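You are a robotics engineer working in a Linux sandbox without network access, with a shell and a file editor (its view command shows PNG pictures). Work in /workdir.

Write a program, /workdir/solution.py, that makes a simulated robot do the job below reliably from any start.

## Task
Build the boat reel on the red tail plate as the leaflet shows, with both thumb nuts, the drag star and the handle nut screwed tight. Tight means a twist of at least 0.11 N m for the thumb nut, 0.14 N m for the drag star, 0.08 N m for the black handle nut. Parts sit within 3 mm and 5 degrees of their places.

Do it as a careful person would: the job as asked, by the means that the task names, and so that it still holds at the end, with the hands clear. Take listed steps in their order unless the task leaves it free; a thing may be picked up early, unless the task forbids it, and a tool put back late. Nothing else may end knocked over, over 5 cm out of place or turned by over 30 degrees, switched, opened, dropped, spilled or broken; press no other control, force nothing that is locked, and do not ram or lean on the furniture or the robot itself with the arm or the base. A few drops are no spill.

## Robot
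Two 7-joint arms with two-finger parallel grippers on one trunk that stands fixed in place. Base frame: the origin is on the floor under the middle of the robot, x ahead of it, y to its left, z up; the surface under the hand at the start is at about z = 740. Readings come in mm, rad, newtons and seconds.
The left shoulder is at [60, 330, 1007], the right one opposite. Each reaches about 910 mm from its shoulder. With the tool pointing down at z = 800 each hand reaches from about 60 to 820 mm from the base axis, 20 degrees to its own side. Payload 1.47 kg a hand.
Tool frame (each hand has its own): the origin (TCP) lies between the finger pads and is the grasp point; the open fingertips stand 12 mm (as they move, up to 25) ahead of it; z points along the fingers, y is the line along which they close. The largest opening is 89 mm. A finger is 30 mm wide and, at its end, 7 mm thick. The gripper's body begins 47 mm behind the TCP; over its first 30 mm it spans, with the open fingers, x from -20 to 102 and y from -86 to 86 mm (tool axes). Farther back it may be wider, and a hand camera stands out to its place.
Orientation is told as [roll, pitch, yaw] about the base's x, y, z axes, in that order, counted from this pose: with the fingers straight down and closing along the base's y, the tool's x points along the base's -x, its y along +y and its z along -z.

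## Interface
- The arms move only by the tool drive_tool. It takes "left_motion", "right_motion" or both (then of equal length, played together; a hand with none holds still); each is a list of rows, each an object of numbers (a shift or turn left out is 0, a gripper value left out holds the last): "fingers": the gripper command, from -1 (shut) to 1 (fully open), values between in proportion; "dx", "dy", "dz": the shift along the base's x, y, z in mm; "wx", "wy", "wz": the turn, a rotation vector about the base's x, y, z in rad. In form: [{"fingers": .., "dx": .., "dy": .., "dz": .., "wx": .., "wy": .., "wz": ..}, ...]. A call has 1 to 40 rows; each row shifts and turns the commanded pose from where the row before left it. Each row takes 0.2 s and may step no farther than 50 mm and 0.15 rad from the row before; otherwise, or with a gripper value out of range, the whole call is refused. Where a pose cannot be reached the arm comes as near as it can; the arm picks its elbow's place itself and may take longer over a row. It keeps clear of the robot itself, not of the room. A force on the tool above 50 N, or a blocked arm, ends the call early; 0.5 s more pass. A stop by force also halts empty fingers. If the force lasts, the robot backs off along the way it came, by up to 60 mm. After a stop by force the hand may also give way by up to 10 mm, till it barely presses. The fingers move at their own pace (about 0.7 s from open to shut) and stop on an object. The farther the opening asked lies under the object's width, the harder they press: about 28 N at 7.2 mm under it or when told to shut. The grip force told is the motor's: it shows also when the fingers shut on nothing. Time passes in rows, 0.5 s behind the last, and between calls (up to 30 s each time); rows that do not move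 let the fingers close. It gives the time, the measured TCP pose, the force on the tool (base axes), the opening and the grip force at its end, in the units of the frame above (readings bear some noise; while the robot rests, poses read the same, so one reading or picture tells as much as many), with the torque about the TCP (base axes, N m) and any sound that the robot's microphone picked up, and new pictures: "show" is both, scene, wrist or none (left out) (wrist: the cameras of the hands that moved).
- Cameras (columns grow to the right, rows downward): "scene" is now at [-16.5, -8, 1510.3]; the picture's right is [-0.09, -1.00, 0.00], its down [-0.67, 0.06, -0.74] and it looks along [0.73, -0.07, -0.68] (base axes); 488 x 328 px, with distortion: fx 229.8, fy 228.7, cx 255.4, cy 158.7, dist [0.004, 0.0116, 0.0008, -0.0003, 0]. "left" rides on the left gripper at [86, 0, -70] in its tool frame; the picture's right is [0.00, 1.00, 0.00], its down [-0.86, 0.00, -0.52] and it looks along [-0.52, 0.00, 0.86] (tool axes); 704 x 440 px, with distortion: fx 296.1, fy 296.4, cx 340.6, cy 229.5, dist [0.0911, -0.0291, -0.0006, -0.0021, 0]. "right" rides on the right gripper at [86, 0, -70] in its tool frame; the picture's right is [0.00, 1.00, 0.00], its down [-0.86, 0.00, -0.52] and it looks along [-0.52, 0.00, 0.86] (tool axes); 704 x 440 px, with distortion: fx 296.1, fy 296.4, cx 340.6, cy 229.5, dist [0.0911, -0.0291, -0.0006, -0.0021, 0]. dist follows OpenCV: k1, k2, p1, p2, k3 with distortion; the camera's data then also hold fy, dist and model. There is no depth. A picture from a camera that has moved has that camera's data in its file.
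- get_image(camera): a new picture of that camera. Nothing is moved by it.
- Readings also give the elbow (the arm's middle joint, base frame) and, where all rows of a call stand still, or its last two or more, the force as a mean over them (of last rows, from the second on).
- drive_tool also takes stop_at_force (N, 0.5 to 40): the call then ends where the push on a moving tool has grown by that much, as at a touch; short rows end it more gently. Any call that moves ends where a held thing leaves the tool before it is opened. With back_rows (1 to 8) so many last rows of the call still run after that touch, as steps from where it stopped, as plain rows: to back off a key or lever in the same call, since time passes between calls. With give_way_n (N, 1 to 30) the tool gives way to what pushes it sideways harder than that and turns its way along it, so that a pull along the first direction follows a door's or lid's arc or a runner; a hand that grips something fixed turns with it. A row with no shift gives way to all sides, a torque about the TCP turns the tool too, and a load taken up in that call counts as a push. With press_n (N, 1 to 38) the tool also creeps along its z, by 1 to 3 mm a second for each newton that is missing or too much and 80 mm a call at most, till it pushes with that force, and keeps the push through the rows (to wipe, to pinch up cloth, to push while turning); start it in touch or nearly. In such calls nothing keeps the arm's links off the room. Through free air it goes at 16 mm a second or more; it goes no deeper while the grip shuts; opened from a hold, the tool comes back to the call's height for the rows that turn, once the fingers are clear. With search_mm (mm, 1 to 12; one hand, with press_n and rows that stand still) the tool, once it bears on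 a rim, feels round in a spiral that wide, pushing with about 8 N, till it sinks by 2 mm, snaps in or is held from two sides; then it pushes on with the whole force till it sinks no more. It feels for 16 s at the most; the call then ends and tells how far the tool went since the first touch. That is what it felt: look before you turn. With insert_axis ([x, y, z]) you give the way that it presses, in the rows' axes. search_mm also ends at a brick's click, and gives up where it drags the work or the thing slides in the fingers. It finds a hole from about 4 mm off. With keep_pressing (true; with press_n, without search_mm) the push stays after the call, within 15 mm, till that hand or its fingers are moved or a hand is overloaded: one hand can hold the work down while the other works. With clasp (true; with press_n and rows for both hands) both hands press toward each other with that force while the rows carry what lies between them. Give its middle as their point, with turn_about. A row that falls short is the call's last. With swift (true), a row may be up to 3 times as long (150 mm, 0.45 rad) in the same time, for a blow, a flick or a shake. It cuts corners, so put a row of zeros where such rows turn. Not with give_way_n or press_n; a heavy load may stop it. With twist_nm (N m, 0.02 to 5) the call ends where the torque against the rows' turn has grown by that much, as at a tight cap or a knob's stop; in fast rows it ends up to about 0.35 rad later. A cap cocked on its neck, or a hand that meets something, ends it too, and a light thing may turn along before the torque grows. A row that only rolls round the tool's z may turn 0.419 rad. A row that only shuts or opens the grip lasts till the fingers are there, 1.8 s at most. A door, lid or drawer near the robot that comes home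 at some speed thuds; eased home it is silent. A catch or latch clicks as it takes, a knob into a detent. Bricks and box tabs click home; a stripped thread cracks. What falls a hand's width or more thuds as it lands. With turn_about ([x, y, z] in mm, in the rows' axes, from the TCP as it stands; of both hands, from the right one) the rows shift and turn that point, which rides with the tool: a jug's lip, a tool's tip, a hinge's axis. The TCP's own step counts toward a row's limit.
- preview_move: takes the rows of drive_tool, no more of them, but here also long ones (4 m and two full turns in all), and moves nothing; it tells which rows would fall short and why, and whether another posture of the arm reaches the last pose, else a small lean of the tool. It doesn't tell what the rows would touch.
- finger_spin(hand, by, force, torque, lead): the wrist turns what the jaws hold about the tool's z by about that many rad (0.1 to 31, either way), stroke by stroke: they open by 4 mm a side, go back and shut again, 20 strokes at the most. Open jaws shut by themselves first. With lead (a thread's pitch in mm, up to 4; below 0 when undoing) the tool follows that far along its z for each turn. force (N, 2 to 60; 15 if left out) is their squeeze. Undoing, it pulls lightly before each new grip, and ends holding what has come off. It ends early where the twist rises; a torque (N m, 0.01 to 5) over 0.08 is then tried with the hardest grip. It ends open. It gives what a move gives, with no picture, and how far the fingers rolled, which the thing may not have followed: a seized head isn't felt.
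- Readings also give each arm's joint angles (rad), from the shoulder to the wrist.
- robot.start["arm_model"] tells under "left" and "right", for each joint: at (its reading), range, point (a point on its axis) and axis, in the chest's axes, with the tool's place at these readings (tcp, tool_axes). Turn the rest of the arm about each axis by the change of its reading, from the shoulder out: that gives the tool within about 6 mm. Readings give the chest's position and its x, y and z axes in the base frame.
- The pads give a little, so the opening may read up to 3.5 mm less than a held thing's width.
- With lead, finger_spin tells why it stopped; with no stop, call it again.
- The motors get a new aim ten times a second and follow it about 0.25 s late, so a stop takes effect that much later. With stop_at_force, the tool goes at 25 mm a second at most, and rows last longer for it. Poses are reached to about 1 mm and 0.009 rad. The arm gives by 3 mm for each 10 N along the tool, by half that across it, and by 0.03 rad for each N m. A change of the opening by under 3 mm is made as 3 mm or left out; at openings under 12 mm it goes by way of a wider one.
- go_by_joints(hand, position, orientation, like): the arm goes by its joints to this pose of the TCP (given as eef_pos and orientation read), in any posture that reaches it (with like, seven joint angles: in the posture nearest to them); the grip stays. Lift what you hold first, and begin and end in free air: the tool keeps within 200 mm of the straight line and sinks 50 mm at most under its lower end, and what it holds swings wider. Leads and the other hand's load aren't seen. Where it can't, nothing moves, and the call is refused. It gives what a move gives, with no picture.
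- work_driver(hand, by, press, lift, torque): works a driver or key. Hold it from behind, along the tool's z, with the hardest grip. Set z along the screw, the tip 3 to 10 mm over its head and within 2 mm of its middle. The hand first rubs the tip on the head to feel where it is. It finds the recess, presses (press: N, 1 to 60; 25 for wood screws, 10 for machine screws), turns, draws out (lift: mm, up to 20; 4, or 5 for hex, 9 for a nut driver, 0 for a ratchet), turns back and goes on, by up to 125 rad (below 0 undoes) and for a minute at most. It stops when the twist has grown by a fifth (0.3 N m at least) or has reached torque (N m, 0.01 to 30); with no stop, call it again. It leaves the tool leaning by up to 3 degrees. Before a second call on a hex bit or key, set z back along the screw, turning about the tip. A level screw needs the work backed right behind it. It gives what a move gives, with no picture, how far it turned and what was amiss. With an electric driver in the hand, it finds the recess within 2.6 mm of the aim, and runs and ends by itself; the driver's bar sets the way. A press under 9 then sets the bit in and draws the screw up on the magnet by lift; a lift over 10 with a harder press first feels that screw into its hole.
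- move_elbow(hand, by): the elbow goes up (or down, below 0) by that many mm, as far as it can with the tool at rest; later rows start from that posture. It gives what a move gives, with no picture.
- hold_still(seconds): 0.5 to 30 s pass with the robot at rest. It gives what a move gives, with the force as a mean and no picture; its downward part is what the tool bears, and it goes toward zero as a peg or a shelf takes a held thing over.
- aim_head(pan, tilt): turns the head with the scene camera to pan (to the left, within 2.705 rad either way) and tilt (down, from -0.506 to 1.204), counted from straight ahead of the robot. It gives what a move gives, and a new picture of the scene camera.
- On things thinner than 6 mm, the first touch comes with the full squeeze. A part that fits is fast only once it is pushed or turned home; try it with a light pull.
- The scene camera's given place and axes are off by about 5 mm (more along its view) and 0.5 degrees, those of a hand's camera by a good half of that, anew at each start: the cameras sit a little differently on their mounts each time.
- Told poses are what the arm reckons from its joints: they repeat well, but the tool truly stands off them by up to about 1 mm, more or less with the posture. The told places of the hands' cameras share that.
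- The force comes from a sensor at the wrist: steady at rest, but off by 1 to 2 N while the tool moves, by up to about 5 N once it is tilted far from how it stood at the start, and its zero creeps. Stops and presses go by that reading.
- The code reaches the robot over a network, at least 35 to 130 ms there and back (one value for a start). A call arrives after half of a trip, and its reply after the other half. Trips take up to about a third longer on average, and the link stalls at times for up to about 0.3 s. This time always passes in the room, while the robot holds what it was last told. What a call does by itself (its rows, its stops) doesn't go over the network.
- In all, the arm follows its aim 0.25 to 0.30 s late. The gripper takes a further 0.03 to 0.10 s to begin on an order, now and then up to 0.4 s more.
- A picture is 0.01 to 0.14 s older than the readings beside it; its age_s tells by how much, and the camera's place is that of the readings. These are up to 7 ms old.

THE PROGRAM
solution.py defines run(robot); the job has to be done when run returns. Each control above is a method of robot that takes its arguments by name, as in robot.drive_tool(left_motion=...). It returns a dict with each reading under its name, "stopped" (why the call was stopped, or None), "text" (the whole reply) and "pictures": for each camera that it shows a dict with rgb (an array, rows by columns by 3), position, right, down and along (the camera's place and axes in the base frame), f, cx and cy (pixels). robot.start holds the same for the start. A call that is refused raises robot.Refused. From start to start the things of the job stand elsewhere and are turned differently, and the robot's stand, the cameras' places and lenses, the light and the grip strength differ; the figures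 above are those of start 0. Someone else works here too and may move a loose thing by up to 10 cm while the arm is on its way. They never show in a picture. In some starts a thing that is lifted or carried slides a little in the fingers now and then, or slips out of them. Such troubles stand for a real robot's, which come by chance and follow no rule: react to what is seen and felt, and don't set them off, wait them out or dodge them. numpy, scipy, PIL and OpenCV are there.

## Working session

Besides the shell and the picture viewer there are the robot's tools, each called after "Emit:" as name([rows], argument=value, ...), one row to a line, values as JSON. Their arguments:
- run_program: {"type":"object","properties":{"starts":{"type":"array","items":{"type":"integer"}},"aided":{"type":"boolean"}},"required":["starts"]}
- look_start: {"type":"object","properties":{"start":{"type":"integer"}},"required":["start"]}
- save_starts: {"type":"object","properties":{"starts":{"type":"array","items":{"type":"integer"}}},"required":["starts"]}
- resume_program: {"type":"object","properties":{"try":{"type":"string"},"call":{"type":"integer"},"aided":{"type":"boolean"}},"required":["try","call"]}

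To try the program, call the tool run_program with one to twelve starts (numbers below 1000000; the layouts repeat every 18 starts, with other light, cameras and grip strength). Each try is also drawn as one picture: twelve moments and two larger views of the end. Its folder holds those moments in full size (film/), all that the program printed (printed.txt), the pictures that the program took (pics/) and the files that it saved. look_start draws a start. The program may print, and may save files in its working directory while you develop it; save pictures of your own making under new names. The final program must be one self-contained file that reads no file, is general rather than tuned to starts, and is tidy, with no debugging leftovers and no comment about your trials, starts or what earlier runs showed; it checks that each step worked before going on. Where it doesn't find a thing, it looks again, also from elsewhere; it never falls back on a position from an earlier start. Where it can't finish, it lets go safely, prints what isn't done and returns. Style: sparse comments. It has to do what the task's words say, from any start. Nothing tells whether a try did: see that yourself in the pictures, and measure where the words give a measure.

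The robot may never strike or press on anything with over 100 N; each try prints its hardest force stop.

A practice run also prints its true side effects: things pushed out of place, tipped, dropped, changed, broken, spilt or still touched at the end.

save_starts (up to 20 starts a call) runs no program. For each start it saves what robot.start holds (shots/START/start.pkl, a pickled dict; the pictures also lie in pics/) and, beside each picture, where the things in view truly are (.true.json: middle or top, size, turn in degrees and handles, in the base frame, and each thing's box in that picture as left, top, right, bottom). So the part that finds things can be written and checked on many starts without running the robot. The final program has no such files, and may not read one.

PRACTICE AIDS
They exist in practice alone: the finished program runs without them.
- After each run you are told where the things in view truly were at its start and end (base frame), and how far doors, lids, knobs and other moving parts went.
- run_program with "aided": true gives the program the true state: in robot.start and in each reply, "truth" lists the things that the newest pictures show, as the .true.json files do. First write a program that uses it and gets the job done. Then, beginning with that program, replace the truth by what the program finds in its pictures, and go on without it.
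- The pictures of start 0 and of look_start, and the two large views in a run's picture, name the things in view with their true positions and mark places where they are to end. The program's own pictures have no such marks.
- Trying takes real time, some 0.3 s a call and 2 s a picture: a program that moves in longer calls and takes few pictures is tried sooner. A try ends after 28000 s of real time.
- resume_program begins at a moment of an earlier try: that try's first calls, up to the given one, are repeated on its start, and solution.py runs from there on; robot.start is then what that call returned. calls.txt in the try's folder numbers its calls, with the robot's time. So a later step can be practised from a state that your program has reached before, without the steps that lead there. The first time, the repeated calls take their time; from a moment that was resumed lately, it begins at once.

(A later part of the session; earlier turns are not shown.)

```bash
cd /workdir; cat dev/phys.py; cat solution.py; cat dev/collect.py; cat dev/lg.sh; ls runs; head -30 alltrue.txt
```

```text
import numpy as np, cv2
from collect import rot,rz,ori,split,wrist,campose,R0,Rot
from rec import Rec
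class P:
    def __init__(s,robot,n0=0):
        s.robot=Rec(robot,n0); s.r=robot.start; s.aim={h:s.pose(h) for h in('left','right')}; s.T={}
    def pose(s,h): return np.array(s.r[h+'_eef_pos']), Rot.from_euler('xyz',s.r[h+'_orientation']).as_matrix()@R0
    def drive(s,h,poses,w=None,**kw):
        p0,Ra=s.aim[h]; rows=[]
        for p,R in poses:
            rows.append(dict(zip(['dx','dy','dz','wx','wy','wz'],map(float,[*(p-p0),*Rot.from_matrix(R@Ra.T).as_rotvec()])))); p0,Ra=p,R
        if w is not None: rows[0]['fingers']=float(np.clip(w/44.4-1,-1,1))
        s.r=r=s.robot.drive_tool(**{h+'_motion':rows},**kw); p,R=s.pose(h)
        if r['stopped'] or 'press_n' in kw: s.aim[h]=(p,R)
        elif kw.get('swift'):
            w=Rot.from_matrix(R@Ra.T).as_rotvec(); k=1 if np.linalg.norm(p-p0)>1 or np.linalg.norm(w)>0.007 else 0.3
            s.aim[h]=(p0+k*(p-p0),rot(k*w)@Ra)
        else: s.aim[h]=(p0,Ra)
        return r
    def travel(s,h,p1,R1,zsafe=0,w=None,step=50,**kw):
        p1=np.array(p1,float); p0,Ra=s.aim[h]; t0,y0=split(Ra); t1,y1=split(R1)
        j=s.r[h+'_joint angles'][6]; psi=np.pi+(j if h=='left' else -j)
        m=wrist(h,p0,Ra)[1]; m+=2*np.pi*round((psi-m)/2/np.pi)
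        dy=y1-y0; dy+=2*np.pi*round((wrist(h,p1,R1)[1]-m-dy)/2/np.pi)
        a=p0.copy(); b=p1.copy(); a[2]=max(a[2],zsafe); b[2]=max(b[2],zsafe); P=[]
        def seg(pa,pb,ta,tb,ya,yb):
            n=int(np.ceil(max(np.linalg.norm(pb-pa)/step,(np.linalg.norm(tb-ta)+abs(yb-ya))/0.3,1e-3)))
            for u in np.arange(1,n+1)/n: P.append((pa+(pb-pa)*u,rot(ta+(tb-ta)*u)@rz(ya+(yb-ya)*u)@R0))
        if a[2]>p0[2]: seg(p0,a,t0,t0,y0,y0); P.append(P[-1])
        seg(a,b,t0,t1,y0,y0+dy)
        if b[2]>p1[2]: P.append(P[-1]); seg(b,p1,t1,t1,y1,y1)
        r=s.drive(h,P+P[-1:],w,swift=True,**kw)
        if not r['stopped'] and np.linalg.norm(s.aim[h][0]-p1)>0.5: r=s.drive(h,[(p1,R1)]*2,swift=True,**kw)
        return r
    def dz(s,h,z,step=10,w=None,xy=None,**kw):
        p,R=s.aim[h]; q=np.array([*(p[:2] if xy is None else xy),z]); n=int(np.ceil(np.linalg.norm(q-p)/step+1e-6))
        return s.drive(h,[(p+(q-p)*u/n,R) for u in range(1,n+1)],w,**kw)
    def grip(s,h,w,**kw): return s.drive(h,[s.aim[h]],w,**kw)
    def find(s,name,near):
        c=[t for t in s.r['truth'] if name in t['name']]
        return min(c,key=lambda t:np.linalg.norm(np.array(t['centre'][:2])-near)) if c else None
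    def park(s,h): s.travel(h,*campose([380,420 if h=='left' else -420,1040],np.pi,-0.3),900,w=89)
def tip(w): return np.interp(w,[0,13,21.4,34.3,43.9,56.1,66.7,77.9,88.8],[24.3,25,25,24.5,23.6,21.8,19.4,16.2,12.3])
J=np.array([590,-50.])
def pick(s,h,name,near,off,zg,width,gyaw,sym):
    s.robot.tag=name.replace(' ','_')
    for k in range(5):
        s.travel(h,[*near,880],ori(np.pi,0),935,w=89,show='wrist'); t=s.find(name,near)
        y=np.radians(t['yaw']+90) if not sym else 0; c=np.array(t['centre'][:2])+(rz(y)@[*off,0])[:2]; zb=t['foot_top_z'][0]
        R=ori(gyaw+y,0); z=zb+zg+tip(width)
        s.travel(h,[*c,t['foot_top_z'][1]+45],R,0,w=min(89,width+16),show='wrist')
        s.dz(h,z,stop_at_force=6); s.grip(h,0); dzz=s.pose(h)[0][2]-zb
        if not s.dz(h,z+25,5,show='wrist')['stopped']: return dzz
        s.grip(h,width+16); near=t['centre'][:2]
def put(s,h,name,near,off,zg,width,target,ztop,zrel,gyaw,sym,err=(0,0),release=True):
    dzz=pick(s,h,name,near,off,zg,width,gyaw,sym)
    R=ori(gyaw,0); xy=J+target+err
    s.travel(h,[*xy,ztop+dzz+6],R,max(ztop,842)+dzz+30,show='wrist'); s.robot.note('TRUE',s.find(name,J))
    r=s.dz(h,ztop+dzz-(8 if release else 3),1.5,stop_at_force=5)
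    if not release: return dzz
    if r['stopped']: r=s.dz(h,ztop+dzz-8,1,stop_at_force=8)
    if r['stopped']: s.drive(h,[s.aim[h]]*2,press_n=8,search_mm=4,show='wrist')
    for k in range(2):
        if s.pose(h)[0][2]>zrel+dzz+2: r=s.dz(h,zrel+dzz,4,stop_at_force=6)
    s.grip(h,width+8,show='wrist'); s.dz(h,935,20,show='wrist'); s.robot.note('TRUE',s.find(name,J+target))
def run(robot):
    s=P(robot); pi=np.pi
    s.park('left'); s.park('right')
    put(s,'left','spool',[443,51],(0,0),34,58,(0,0),828,766,pi+np.radians(-59),1)
    put(s,'left','foot',[622,140],(0,-3.1),34,46.6,(0,35),817,766,pi/2,0)
    put(s,'left','pillar',[473,296],(0,0),30,12,(-39,0),842,780,pi,1)
    put(s,'left','pillar',[498,349],(0,0),30,12,(39,0),842,780,pi,1,err=(1.5,0))
    put(s,'left','bridge',[656,270],(0,-22),12,7.5,(0,-22),842,810,pi/2,0)
    put(s,'left','pinion',[429,125],(0,0),2,13.4,(0,0),828,813,pi/2,1)
    put(s,'left','main gear',[666,404],(0,0),1.5,32,(0,-22),879,813,pi/2,1)
    s.park('left')
    put(s,'right','washer',[542,-190],(0,0),-2,27,(0,-22),879,825,-pi/2,1)
    put(s,'right','spacer',[693,-330],(0,0),8,13,(0,-22),879,824,-pi/2,1)
    put(s,'right','cover',[635,-199],(0,-22),23,24,(0,-22),879,813,-pi/2,0)
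    dzz=put(s,'right','thumb nut',[560,-346],(0,0),2,18,(-39,0),842,0,pi,1,release=False)
    s.robot.note('dzz',dzz)
    s.robot.get_image(camera='right')
def turn(s,h,c,a,step,lead=0,w=None,pre=(),**kw):
    p,R=s.aim[h]; n=int(np.ceil(abs(a)/step-1e-6)); c=np.array([*c,0])
    return s.drive(h,list(pre)+[(c+rz(-a*u/n)@(p-c)-[0,0,lead*a*u/n/6.283],rz(-a*u/n)@R) for u in range(1,n+1)],w,**kw)
def look(s,h,name,near):
    r=s.robot.get_image(camera=h); s.r={**s.r,'truth':r['truth']}; s.robot.note('TRUE',s.find(name,near))
def curve(s,h,c,n,step):
    out=[]
    for k in range(n):
        r=turn(s,h,c,step,0.1); out.append('%.3f:%.2f'%(r[h+'_orientation'][2],r[h+'_wrist_torque'][2]))
        if 'sound' in r['text'] or 'crack' in r['text']: out.append('SOUND')
    print(*out)
def strokes(s,h,name,c,width,a,lead,n,tw=0.06):
    for k in range(n):
        r=turn(s,h,c,a,0.3,lead,twist_nm=tw,swift=True); look(s,h,name,c)
        if r['stopped']: return
        s.grip(h,width+9); turn(s,h,c,-a,0.4,swift=True); s.grip(h,0)
def stair(s,h,name,c,width,tws,a=0.6,step=0.04):
    p0,Ra=s.aim[h]
    for tw in tws:
        s.grip(h,0); y0=s.r[h+'_orientation'][2]; r=turn(s,h,c,a,step,twist_nm=tw,show='wrist'); t=s.find(name,c); tp=s.find('tail',c)
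        print('tw',tw,'turned %.3f'%((y0-r[h+'_orientation'][2])%6.283),'stop' if r['stopped'] else '-','M',r[h+'_wrist_torque'][2],'nut',t and (t['yaw'],t['centre']),'tail',tp and tp['yaw'],[l for l in r['text'].split('\n') if 'sound' in l or 'crack' in l])
        s.grip(h,width+9); s.travel(h,p0,Ra)
def strokes2(s,h,name,c,width,a,lead,n,tw,gap=10):
    p,R=s.aim[h]; z=p[2]; R=ori(split(R)[1],0); out=[]
    for k in range(n):
        r=turn(s,h,c,a,0.3,lead,twist_nm=tw,show='wrist' if k%3==0 else 'none',swift=True); t=s.find(name,c) if k%3==0 else None
        out.append((t and (t['yaw'],t['foot_top_z'][0]),r[h+'_eef_pos'][2],r[h+'_wrist_force'][2]))
        if r['stopped']: break
        z-=lead*a/6.283; s.grip(h,width+gap); p1,R1=s.aim[h]
        s.drive(h,[(np.array([*c,z]),rz(a*(u/8-1))@R) for u in range(1,9)]+[(np.array([*c,z]),R)],swift=True); s.grip(h,0)
    print(name,out)
import sys; sys.path.insert(0,'/workdir/dev')
from phys import *
def run(robot):
    s=P(robot,243); h='right'; pi=np.pi; c=J+[-0.5,-22.5]
    s.aim={h:s.pose(h) for h in('left','right')}
    s.travel(h,[560,-450,960],ori(pi,0),940); print(s.r['right_joint angles'],s.r['t'])
    s.r=r=s.robot.go_by_joints(hand=h,position=[560,-450,960],orientation=[0,0,pi],like=[-0.23,0.2,0,1.8,0,1.2,-0.2]); s.aim[h]=s.pose(h)
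    print(r['right_joint angles'],r['t'],r['right_eef_pos'],r['text'].split('head pan')[1].split('\n')[1:])
    for m in ([dict(dx=100)],[dict(dx=100),dict(dx=200)]):
        q=s.robot.preview_move(right_motion=m); print(list(q),q['text'][-400:])
    dzz=put(s,h,'star',[704,-461],(0,2.3),1.5,54,(-0.5,-22.5),879,0,np.radians(198),0,release=False)
    s.travel(h,s.aim[h][0],ori(pi+1.5,0))
    s.dz(h,845+dzz,1.5,stop_at_force=4,show='wrist'); look(s,h,'star',c)
    strokes2(s,h,'star',c,54,pi,1.0,24,0.06)
    for tw in (0.1,0.14,0.18,0.22):
        s.grip(h,62); s.grip(h,0); y0=s.r[h+'_orientation'][2]; r=turn(s,h,c,1.0,0.05,twist_nm=tw,show='wrist'); print(tw,'%.2f'%((y0-r[h+'_orientation'][2])%6.283),bool(r['stopped']),s.find('star',c)['yaw'],s.find('tail',c)['yaw'])
    s.grip(h,66); s.dz(h,945,20)
    put(s,h,'crank',[645,-395],(11,0),2,15.5,(-0.5,-22.5),879,859,pi,0)
    dzz=put(s,h,'handle nut',[477,-237],(0,0),2,18,(-0.5,-22.5),879,0,pi+1.4,1,release=False)
    s.dz(h,868+dzz,1,stop_at_force=4,show='wrist'); look(s,h,'handle nut',c)
    strokes2(s,h,'handle nut',c,18,pi,1.0,13,0.06)
    p,R=s.aim[h]
    for k in range(8):
        r=turn(s,h,c,0.4,0.05,twist_nm=0.13,show='wrist'); print(r[h+'_orientation'][2],bool(r['stopped']),s.find('handle nut',c)['yaw'],s.find('crank',c)['yaw'])
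        if r['stopped']: break
    s.grip(h,28); s.dz(h,960,20)
    for yaw in (pi-1.8,pi,pi+1.8):
        s.travel(h,*campose(np.array([*J,850])-170*(rz(yaw)@[0.55,0,-0.83]),yaw,0.05),960,w=89,show='wrist')
    s.travel(h,[560,-450,960],ori(pi,0),980)
import numpy as np, pickle, cv2, time
from scipy.spatial.transform import Rotation as Rot
R0=np.diag([-1.,1,-1]); SH={'left':np.array([60,330,1007.]),'right':np.array([60,-330,1007.])}
def rot(v): return Rot.from_rotvec(v).as_matrix()
def rz(a): return rot([0,0,a])
def ori(yaw,pitch): return rz(yaw)@rot([0,-pitch,0])@R0
def split(R):
    ax=np.cross([0,0,-1],R[:,2]); s=np.linalg.norm(ax); t=ax/max(s,1e-9)*np.arctan2(s,-R[2,2])
    Y=rot(-t)@R@R0.T
    return t,np.arctan2(Y[1,0],Y[0,0])
def wrist(h,p,R):
    v=(SH[h]-(p-247*R[:,2]))@R
    return np.hypot(v[2],np.hypot(v[0],v[1])-76), np.arctan2(v[1],v[0])%(2*np.pi)
BOX=np.array([[-15,15,-58,58,-47,13],[-33,33,-86,86,-300,-40],[-58,112,-19,19,-300,-52]],float)
def clear(p,R,pts):
    q=(pts-p)@R; d=1e9
    for b in BOX:
        e=np.maximum(np.maximum(b[0::2]-q,q-b[1::2]),0); d=min(d,np.sqrt((e**2).sum(1).min()))
    return d
class C:
    def __init__(s,robot):
        s.robot=robot; s.r=robot.start; s.log=[]; s.f=open('log.txt','w'); s.keep('start',robot.start)
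    def keep(s,tag,r):
        r=dict(r); r['pictures']={c:{**p,'rgb':cv2.imencode('.png',p['rgb'])[1]} for c,p in r.get('pictures',{}).items()}
        s.log.append((tag,r))
    def pose(s,h): return np.array(s.r[h+'_eef_pos']), Rot.from_euler('xyz',s.r[h+'_orientation']).as_matrix()@R0
    def path(s,h,p1,R1,zsafe):
        p0,Ra=s.pose(h); t0,y0=split(Ra); t1,y1=split(R1)
        j=s.r[h+'_joint angles'][6]; psi=np.pi+(j if h=='left' else -j)
        m=wrist(h,p0,Ra)[1]; m+=2*np.pi*round((psi-m)/2/np.pi)
        dy=y1-y0; dy+=2*np.pi*round((wrist(h,p1,R1)[1]-m-dy)/2/np.pi)
        a=p0.copy(); b=p1.copy()
        if zsafe: a[2]=max(a[2],zsafe); b[2]=max(b[2],zsafe)
        P=[]
        def seg(pa,pb,ta,tb,ya,yb):
            n=int(np.ceil(max(np.linalg.norm(pb-pa)/65,(np.linalg.norm(tb-ta)+abs(yb-ya))/0.35,1e-3)))
            for u in np.arange(1,n+1)/n: P.append((pa+(pb-pa)*u,rot(ta+(tb-ta)*u)@rz(ya+(yb-ya)*u)@R0))
        if a[2]>p0[2]: seg(p0,a,t0,t0,y0,y0); P.append(P[-1])
        seg(a,b,t0,t1,y0,y0+dy)
        if b[2]>p1[2]: P.append(P[-1]); seg(b,p1,t1,t1,y1,y1)
        rows=[]
        for p,R in P:
            d=p-p0; w=Rot.from_matrix(R@Ra.T).as_rotvec(); p0,Ra=p,R
            rows.append(dict(zip(['dx','dy','dz','wx','wy','wz'],map(float,[*d,*w]))))
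        return rows+[{}]
    def go(s,tag,zsafe=0,show='wrist',f=1,**T):
        M={h+'_motion':s.path(h,*T[h],zsafe) for h in T}; n=max(map(len,M.values()))
        M={k:v+[{}]*(n-len(v)) for k,v in M.items()}
        for v in M.values(): v[0]={**v[0],'fingers':f}
        t=s.r['t']; s.r=r=s.robot.drive_tool(**M,swift=True,show=show); s.keep(tag,r)
        for h in T:
            p,R=s.pose(h)
            print(tag,h,n,'dt %.1f'%(r['t']-t),np.round(T[h][0]),'err',np.round(p-T[h][0],1),'%.3f'%np.linalg.norm(Rot.from_matrix(R@T[h][1].T).as_rotvec()),np.round(wrist(h,*T[h]),2),r[h+'_joint angles'],r[h+'_elbow'],r['stopped'],[l for l in r['text'].split('\n') if not l.startswith(('t:','left_','right_','chest','head','left joints','right joints'))],file=s.f,flush=True)
def campose(cam,yaw,pitch):
    R=ori(yaw,pitch); return np.array(cam)-R@[86,0,-70],R
def run(robot):
    c=C(robot)
    try:
        park={h:campose([380,sg*420,1040],np.pi,-0.3) for h,sg in (('left',1),('right',-1))}
        c.go('park',show='both',**park)
        T={}
        def upd():
            for t in c.r['truth']:
                T[t['name'],tuple(np.round(np.array(t['centre'])/20))]=t
        upd()
        w=[t for t in T.values() if 'washer' in t['name']][0]['centre']
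        J=np.array([np.round((w[0]+48-40)/50)*50+40,np.round((w[1]+140)/50)*50,0])
        for t in T.values():
            if t['name']=='tail plate': J=np.array([t['centre'][0],t['centre'][1]+6,0])
        for dx,a,b in [(-170,330,100),(-170,100,330),(-80,170,420),(-80,420,170),(10,330,100),(10,100,330),(110,170,420),(110,420,170)]:
            pt={-170:-0.15,-80:-0.33}.get(dx,-0.5)
            c.go('survey',f=1 if dx>-100 and dx<100 else -0.7,left=campose(J+[dx,a,1000],np.pi,pt),right=campose(J+[dx,-b,1000],np.pi,pt)); upd()
        for t in T.values():
            if t['name']=='tail plate': J=np.array([t['centre'][0],t['centre'][1]+6,0])
        c.go('park',show='none',**park)
        pts=[J+[140+0.3*z,y,740+z] for y in range(-260,260,15) for z in range(0,300,15)]
        for t in T.values():
            r=max(t['size'][:2])/2
            if r<100: pts+=[[t['centre'][0]+u,t['centre'][1]+v,t['foot_top_z'][1]] for u in np.linspace(-r,r,5) for v in np.linspace(-r,r,5)]
        pts=np.array(pts,float)
        def views(h,X,d,k):
            out=[]
            for yaw in np.arange(0,2*np.pi,0.26):
              for pitch in (-0.6,-0.3,0,0.3):
                for off in (0,0.25,-0.25):
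                    b=0.54+pitch+off
                    if b>1.0: continue
                    v=rz(yaw)@[np.sin(b),0,-np.cos(b)]
                    for dd in (d,d+30,d+60):
                        p,R=campose(X-dd*v,yaw,pitch); L,psi=wrist(h,p,R); L2=wrist(h,np.array([p[0],p[1],max(p[2],880)]),R)[0]
                        if max(L,L2)<635 and L>230 and 0.6<psi<5.7 and p[2]>790 and clear(p,R,pts)>20:
                            out.append((dd/60+abs(pitch)+abs(off)+abs(b-0.55),v,p,R,psi)); break
            sel=[]
            for i in range(k):
                if not out: break
                sel.append(min(out,key=lambda o:o[0]+0.15*abs(o[4]-np.pi)+sum(3*max(0,0.8-np.linalg.norm(o[1]-q[1])) for q in sel)))
            return sorted(sel,key=lambda o:o[4])
        for h in ('left','right'):
            for o in views(h,J+[0,0,780],180,5): c.go('reel',880,**{h:o[2:4]})
            todo=[t for t in T.values() if 'board' not in t['name'] and 'jig' not in t['name'] and 'tail' not in t['name'] and (t['centre'][1]>0)==(h=='left')]
            for i,t in enumerate(sorted(todo,key=lambda t:abs(t['centre'][1]))):
                V=views(h,np.array(t['centre']),150,3 if t['tilt'] or 'foot' in t['name'] else 2)
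                for o in V[::1 if i%2 else -1]: c.go(t['name']+'@%d,%d,%d'%tuple(t['centre']),880,**{h:o[2:4]})
            c.go('park',900,show='none',**{h:park[h]})
    finally:
        pickle.dump(c.log,open('log.pkl','wb'))
#!/bin/bash
# lg.sh run from to : compact log
sed -n "${2:-1},${3:-9999}p" /workdir/runs/$1/log.txt | sed -E "s/\{'swift': True\}/sw/; s/'stop_at_force'/saf/; s/\"stopped in row ([0-9]+) \((left|right) hand\): the force on the tool changed.*/STOP\1/; s/'size': \[[^]]*\], //; s/'(name|centre|foot_top_z)': //g; s/-?0\.00[0-9]/0/g; s/the (left|right) tool went since the first touch/went/" | cut -c1-${4:-200}
002_start1
003_start0
004_start0
005_start0
005_start2
005_start4
005_start6
006_start13
006_start9
007_start0
007_start1
007_start14
007_start15
007_start17
007_start2
007_start3
007_start4
007_start5
007_start7
007_start8
007_start9
008_start14
009_start10
010_start10
011_start10
012_start10
013_start10
014_start10
015_start10
016_start10
== start 0 [397.3, 236.9, 1070.2] [444.2, -129.0, 999.2] [0.1, -0.0, 1007.1] [-0.093, 0.742]
    black drag washer  [642, -90, 760] [27, 27, 3] yaw -90.0 tilt 0 [759.0, 762.0] 
    black handle nut   [668, -327, 760] [18, 18, 16] yaw 148.0 tilt 0 [752.0, 767.0] 
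    brass main gear    [582, 319, 744] [32, 32, 8] yaw 66.0 tilt 0 [740.0, 748.0] 
    brass spacer       [756, -202, 762] [24, 24, 21] yaw 32.0 tilt 0 [752.0, 773.0] 
    bridge plate       [756, 370, 794] [94, 94, 69] yaw -90.0 tilt 0 [760.0, 829.0] 
    crank handle       [745, -295, 769] [18, 97, 34] yaw -90.0 tilt 0 [752.0, 786.0] 
    drag star          [546, -1, 744] [52, 54, 9] yaw 81.0 tilt 0 [740.0, 749.0] 
    drive board        [710, -195, 751] [270, 200, 23] yaw -90.0 tilt 0 [740.0, 763.0] 
    frame pillar       [782, 122, 762] [12, 12, 44] yaw -158.0 tilt 0 [740.0, 784.0] 
    frame pillar       [847, 340, 762] [12, 12, 44] yaw -47.0 tilt 0 [740.0, 784.0] 
    red side cover     [754, -117, 767] [94, 94, 30] yaw -90.0 tilt 0 [752.0, 782.0] 
    reel foot          [648, 147, 752] [17, 76, 44] yaw -90.0 tilt 112 [734.0, 769.0] 
    steel pinion       [640, 487, 746] [13, 13, 12] yaw -13.0 tilt 0 [740.0, 752.0] 
    thumb nut          [576, -126, 745] [18, 18, 10] yaw 38.0 tilt 0 [740.0, 750.0] 
    thumb nut          [721, -374, 745] [18, 18, 10] yaw -134.0 tilt 0 [740.0, 750.0] 
    yellow spool       [559, 186, 761] [58, 58, 42] yaw 78.0 tilt 0 [740.0, 782.0] 
== start 1 [433.4, 162.9, 1072.7] [356.4, -162.4, 1094.4] [-0.0, 0.1, 1007.0] [-0.042, 0.916]
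    black drag washer  [534, -194, 760] [27, 27, 3] yaw -88.0 tilt 0 [759.0, 762.0] 
    black handle nut   [496, -362, 748] [18, 18, 16] yaw -117.0 tilt 0 [740.0, 755.0] 
    brass main gear    [554, 70, 756] [32, 32, 8] yaw 119.0 tilt 0 [752.0, 760.0] 
    brass spacer       [653, -484, 750] [24, 24, 21] yaw -43.0 tilt 0 [740.0, 761.0] 
    bridge plate       [656, 270, 794] [94, 94, 69] yaw -90.0 tilt 0 [760.0, 829.0] 
    crank handle       [643, -396, 769] [18, 97, 34] yaw -88.0 tilt 0 [752.0, 786.0] 
    drag star          [567, -324, 756] [52, 54, 9] yaw -38.0 tilt 0 [752.0, 761.0] 
    frame board        [610, 195, 758] [270, 200, 36] yaw -90.0 tilt 0 [740.0, 776.0] 
    frame pillar       [477, 183, 762] [12, 12, 44] yaw -27.0 tilt 0 [740.0, 784.0] 
    frame pillar       [701, 132, 774] [12, 12, 44] yaw 155.0 tilt 0 [752.0, 796.0] 
    red side cover     [647, -218, 767] [94, 94, 30] yaw -88.0 tilt 0 [752.0, 782.0] 
    reel foot          [478, 256, 748] [17, 76, 44] yaw 177.0 tilt 90 [740.0, 757.0] 
```

View /workdir/start0/pics/000_right.png

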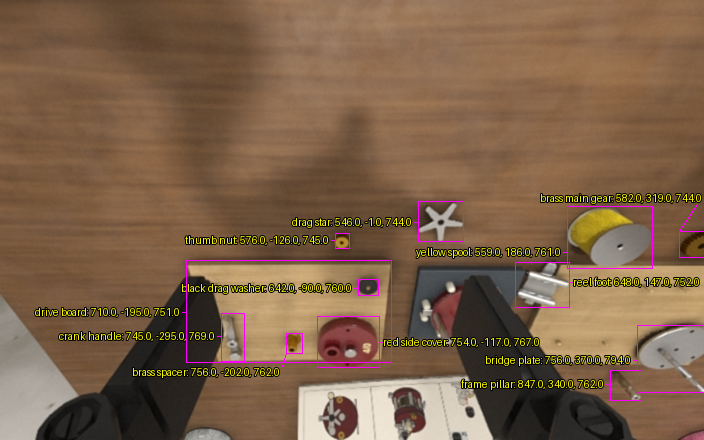

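```bash
cd /workdir; ls runs/016_start10 runs/011_start10 | head -40; bash dev/lg.sh 011_start10 1 45 230
```

```text
runs/011_start10:
calls.txt
film
film.png
log.pkl
log.txt
pics
printed.txt
solution.py

runs/016_start10:
calls.txt
film
film.png
log.pkl
log.txt
pics
printed.txt
solution.py
1 3.3   sw l[318.0 419.7 947.9|0 0.298 3.138] F[0.2 -0.4 -0.2] M[0.06 0.02 0.03] w88.8 g0 
2 6.5   sw r[317.8 -420.1 947.7|0 0.304 3.137] F[0.3 0.6 0.3] M[-0.07 0.05 -0.02] w88.8 g0 
3 9.3 spool  sw l[442.3 50.8 880.9|0 0 -3.140] F[0.2 0.1 0.4] M[-0.01 0.03 0.01] w88.8 g0 
4 10.4 spool  sw l[443.6 51.0 880.1|0 0 -3.140] F[0.0 0.0 0.2] M[0.00 -0.01 0.01] w88.8 g0 
5 12.1 spool  sw l[443.7 50.8 826.5|0 0 2.105] F[0.1 -0.1 0.2] M[0.01 0.02 0.01] w73.9 g0 
6 13.1 spool  sw l[442.4 51.0 827.4|0 0 2.115] F[0.0 -0.1 -0.1] M[0.01 0.00 0.01] w73.9 g0 
7 15.1 spool  {saf: 6} l[443.1 51.2 795.2|0 0 2.115] F[0.0 -0.1 -0.2] M[0.02 0.00 0.00] w73.9 g0 
8 16.9 spool   l[443.2 51.2 795.3|0 0 2.115] F[0.2 0.0 -0.1] M[0.00 0.03 0.01] w57.7 g24 
9 18.7 spool   l[443.3 51.8 820.5|0 0 2.115] F[-0.1 0.2 -1.2] M[-0.04 -0.02 0.00] w57.7 g24 
10 21.7 spool  sw l[590.6 -49.8 889.1|0 0 2.115] F[0.4 -0.2 -0.9] M[0.02 0.06 0.00] w57.7 g24 
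TRUE {'yellow spool', [590.0, -50.0, 855.0], 'yaw': 59.0, 'tilt': 0, [834.0, 876.0]}
11 24.4 spool  {saf: 5} l[590.4 -49.8 875.0|0 0 2.115] F[0.1 -0.3 -1.1] M[0.04 0.02 0.01] w57.7 g24 
12 27.8 spool  {saf: 6} l[590.6 -49.4 821.1|0 0 2.115] F[-0.2 -0.2 0.4] M[0.02 -0.05 0.01] w57.7 g24 
13 28.8 spool   l[590.8 -49.3 820.1|0 0 2.114] F[0.2 0.1 0.2] M[-0.02 0.03 0.01] w66.1 g0 
14 30.7 spool   l[589.9 -49.5 934.8|0 0 2.115] F[-0.4 -0.2 0.0] M[0.04 -0.06 0.00] w66.1 g0 
TRUE {'yellow spool', [590.0, -49.0, 787.0], 'yaw': 59.0, 'tilt': 0, [766.0, 808.0]}
15 32.7 foot  sw l[622.1 140.9 879.4|0 0 3.140] F[0.1 -0.1 0.0] M[0.02 0.00 0.01] w88.8 g0 
16 33.8 foot  sw l[622.1 139.9 880.6|0 0 3.140] F[-0.1 -0.3 -0.1] M[0.04 -0.02 0.00] w88.8 g0 
17 36.5 foot  sw l[619.9 137.4 840.4|0 0 0.542] F[-0.1 0.2 0.0] M[-0.04 -0.02 0.00] w62.7 g0 
18 37.5 foot  sw l[618.9 138.6 840.8|0 0 0.544] F[0.4 0.0 0.0] M[0.00 0.06 0.00] w62.7 g0 
19 39.5 foot  {saf: 6} l[618.9 138.5 809.3|0 0 0.544] F[0.2 -0.4 -0.1] M[0.05 0.03 0.01] w62.7 g0 
20 41.3 foot   l[618.8 138.6 809.5|0 0 0.544] F[0.0 -0.5 0.1] M[0.06 0.02 0.01] w46.8 g24 
21 43.1 foot   l[619.5 139.0 835.0|0 0 0.544] F[0.0 -0.3 -0.6] M[0.05 0.00 0.00] w46.8 g24 
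22 45.9 foot  sw l[589.6 -14.6 880.7|0 0 1.572] F[-0.1 0.0 -0.6] M[0.00 0.00 0.00] w46.8 g24 
TRUE {'reel foot', [590.0, -13.0, 845.0], 'yaw': -90.0, 'tilt': 0, [823.0, 867.0]}
23 48.5 foot  {saf: 5} l[590.3 -14.8 866.8|0 0 1.572] F[0.0 0.2 -0.7] M[-0.03 0.01 0.01] w46.8 g23 
24 51.4 foot  {saf: 6} l[589.7 -14.7 824.1|0 0 1.572] F[0.1 0.1 -0.7] M[-0.01 0.01 0.01] w46.8 g24 
25 52.4 foot   l[589.7 -14.8 823.8|0 0 1.572] F[0.2 -0.1 0.0] M[0.01 0.03 0.01] w55.2 g0 
26 54.3 foot   l[589.7 -15.1 935.9|0 0 1.572] F[0.1 -0.3 -0.2] M[0.05 0.01 0.01] w55.2 g0 
TRUE {'reel foot', [590.0, -13.0, 788.0], 'yaw': -90.0, 'tilt': 0, [766.0, 810.0]}
27 57.0 pillar  sw l[472.9 295.9 880.7|0 0 3.139] F[0.1 0.1 -0.2] M[-0.01 0.02 0.00] w88.8 g0 
28 58.2 pillar  sw l[473.4 296.2 829.4|0 0 3.139] F[0.0 -0.3 -0.1] M[0.05 0.00 0.01] w28.0 g0 
29 60.2 pillar  {saf: 6} l[472.4 295.5 794.7|0 0 3.140] F[0.0 -0.2 -0.1] M[0.03 0.00 0.01] w28.0 g0 
30 61.3 pillar   l[472.5 295.5 794.8|0 0 3.142] F[0.2 -0.1 0.4] M[0.02 0.02 0.01] w12.0 g24 
31 63.1 pillar   l[473.3 295.9 820.7|0 0 3.142] F[0.0 -0.4 -0.4] M[0.06 0.00 0.00] w12.0 g24 
32 66.8 pillar  sw l[550.8 -50.4 903.1|0 0 -3.142] F[-0.1 -0.2 -0.3] M[0.03 -0.01 0.01] w12.0 g24 
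TRUE {'frame pillar', [551.0, -51.0, 870.0], 'yaw': 140.0, 'tilt': 1, [848.0, 892.0]}
33 69.4 pillar  {saf: 5} l[550.6 -50.0 889.1|0 0 -3.142] F[-0.1 -0.3 -0.1] M[0.04 -0.01 0.01] w12.0 g24 
34 72.8 pillar  {saf: 6} l[550.7 -50.1 834.4|0 0 -3.142] F[0.1 0.0 -0.4] M[0.03 0.00 0.01] w12.0 g24 
35 73.9 pillar   l[550.7 -50.1 834.5|0 0 -3.142] F[0.4 0.0 0.0] M[0.00 0.06 0.02] w19.9 g0 
36 75.7 pillar   l[550.8 -50.5 935.1|0 0 -3.142] F[0.1 0.0 -0.1] M[-0.01 0.01 0.00] w19.9 g0 
TRUE {'frame pillar', [551.0, -51.0, 788.0], 'yaw': 146.0, 'tilt': 0, [766.0, 810.0]}
37 78.8 pillar  sw l[497.6 348.3 879.7|0 0 -3.140] F[0.1 0.0 0.3] M[0.00 0.02 0.00] w88.8 g0 
38 80.1 pillar  sw l[497.4 348.7 829.2|0 0 -3.140] F[0.0 -0.1 -0.4] M[0.01 0.00 0.01] w27.7 g0 
39 82.1 pillar  {saf: 6} l[497.6 348.3 795.3|0 0 -3.140] F[-0.2 -0.1 0.0] M[0.00 -0.03 0.02] w27.7 g0 
```

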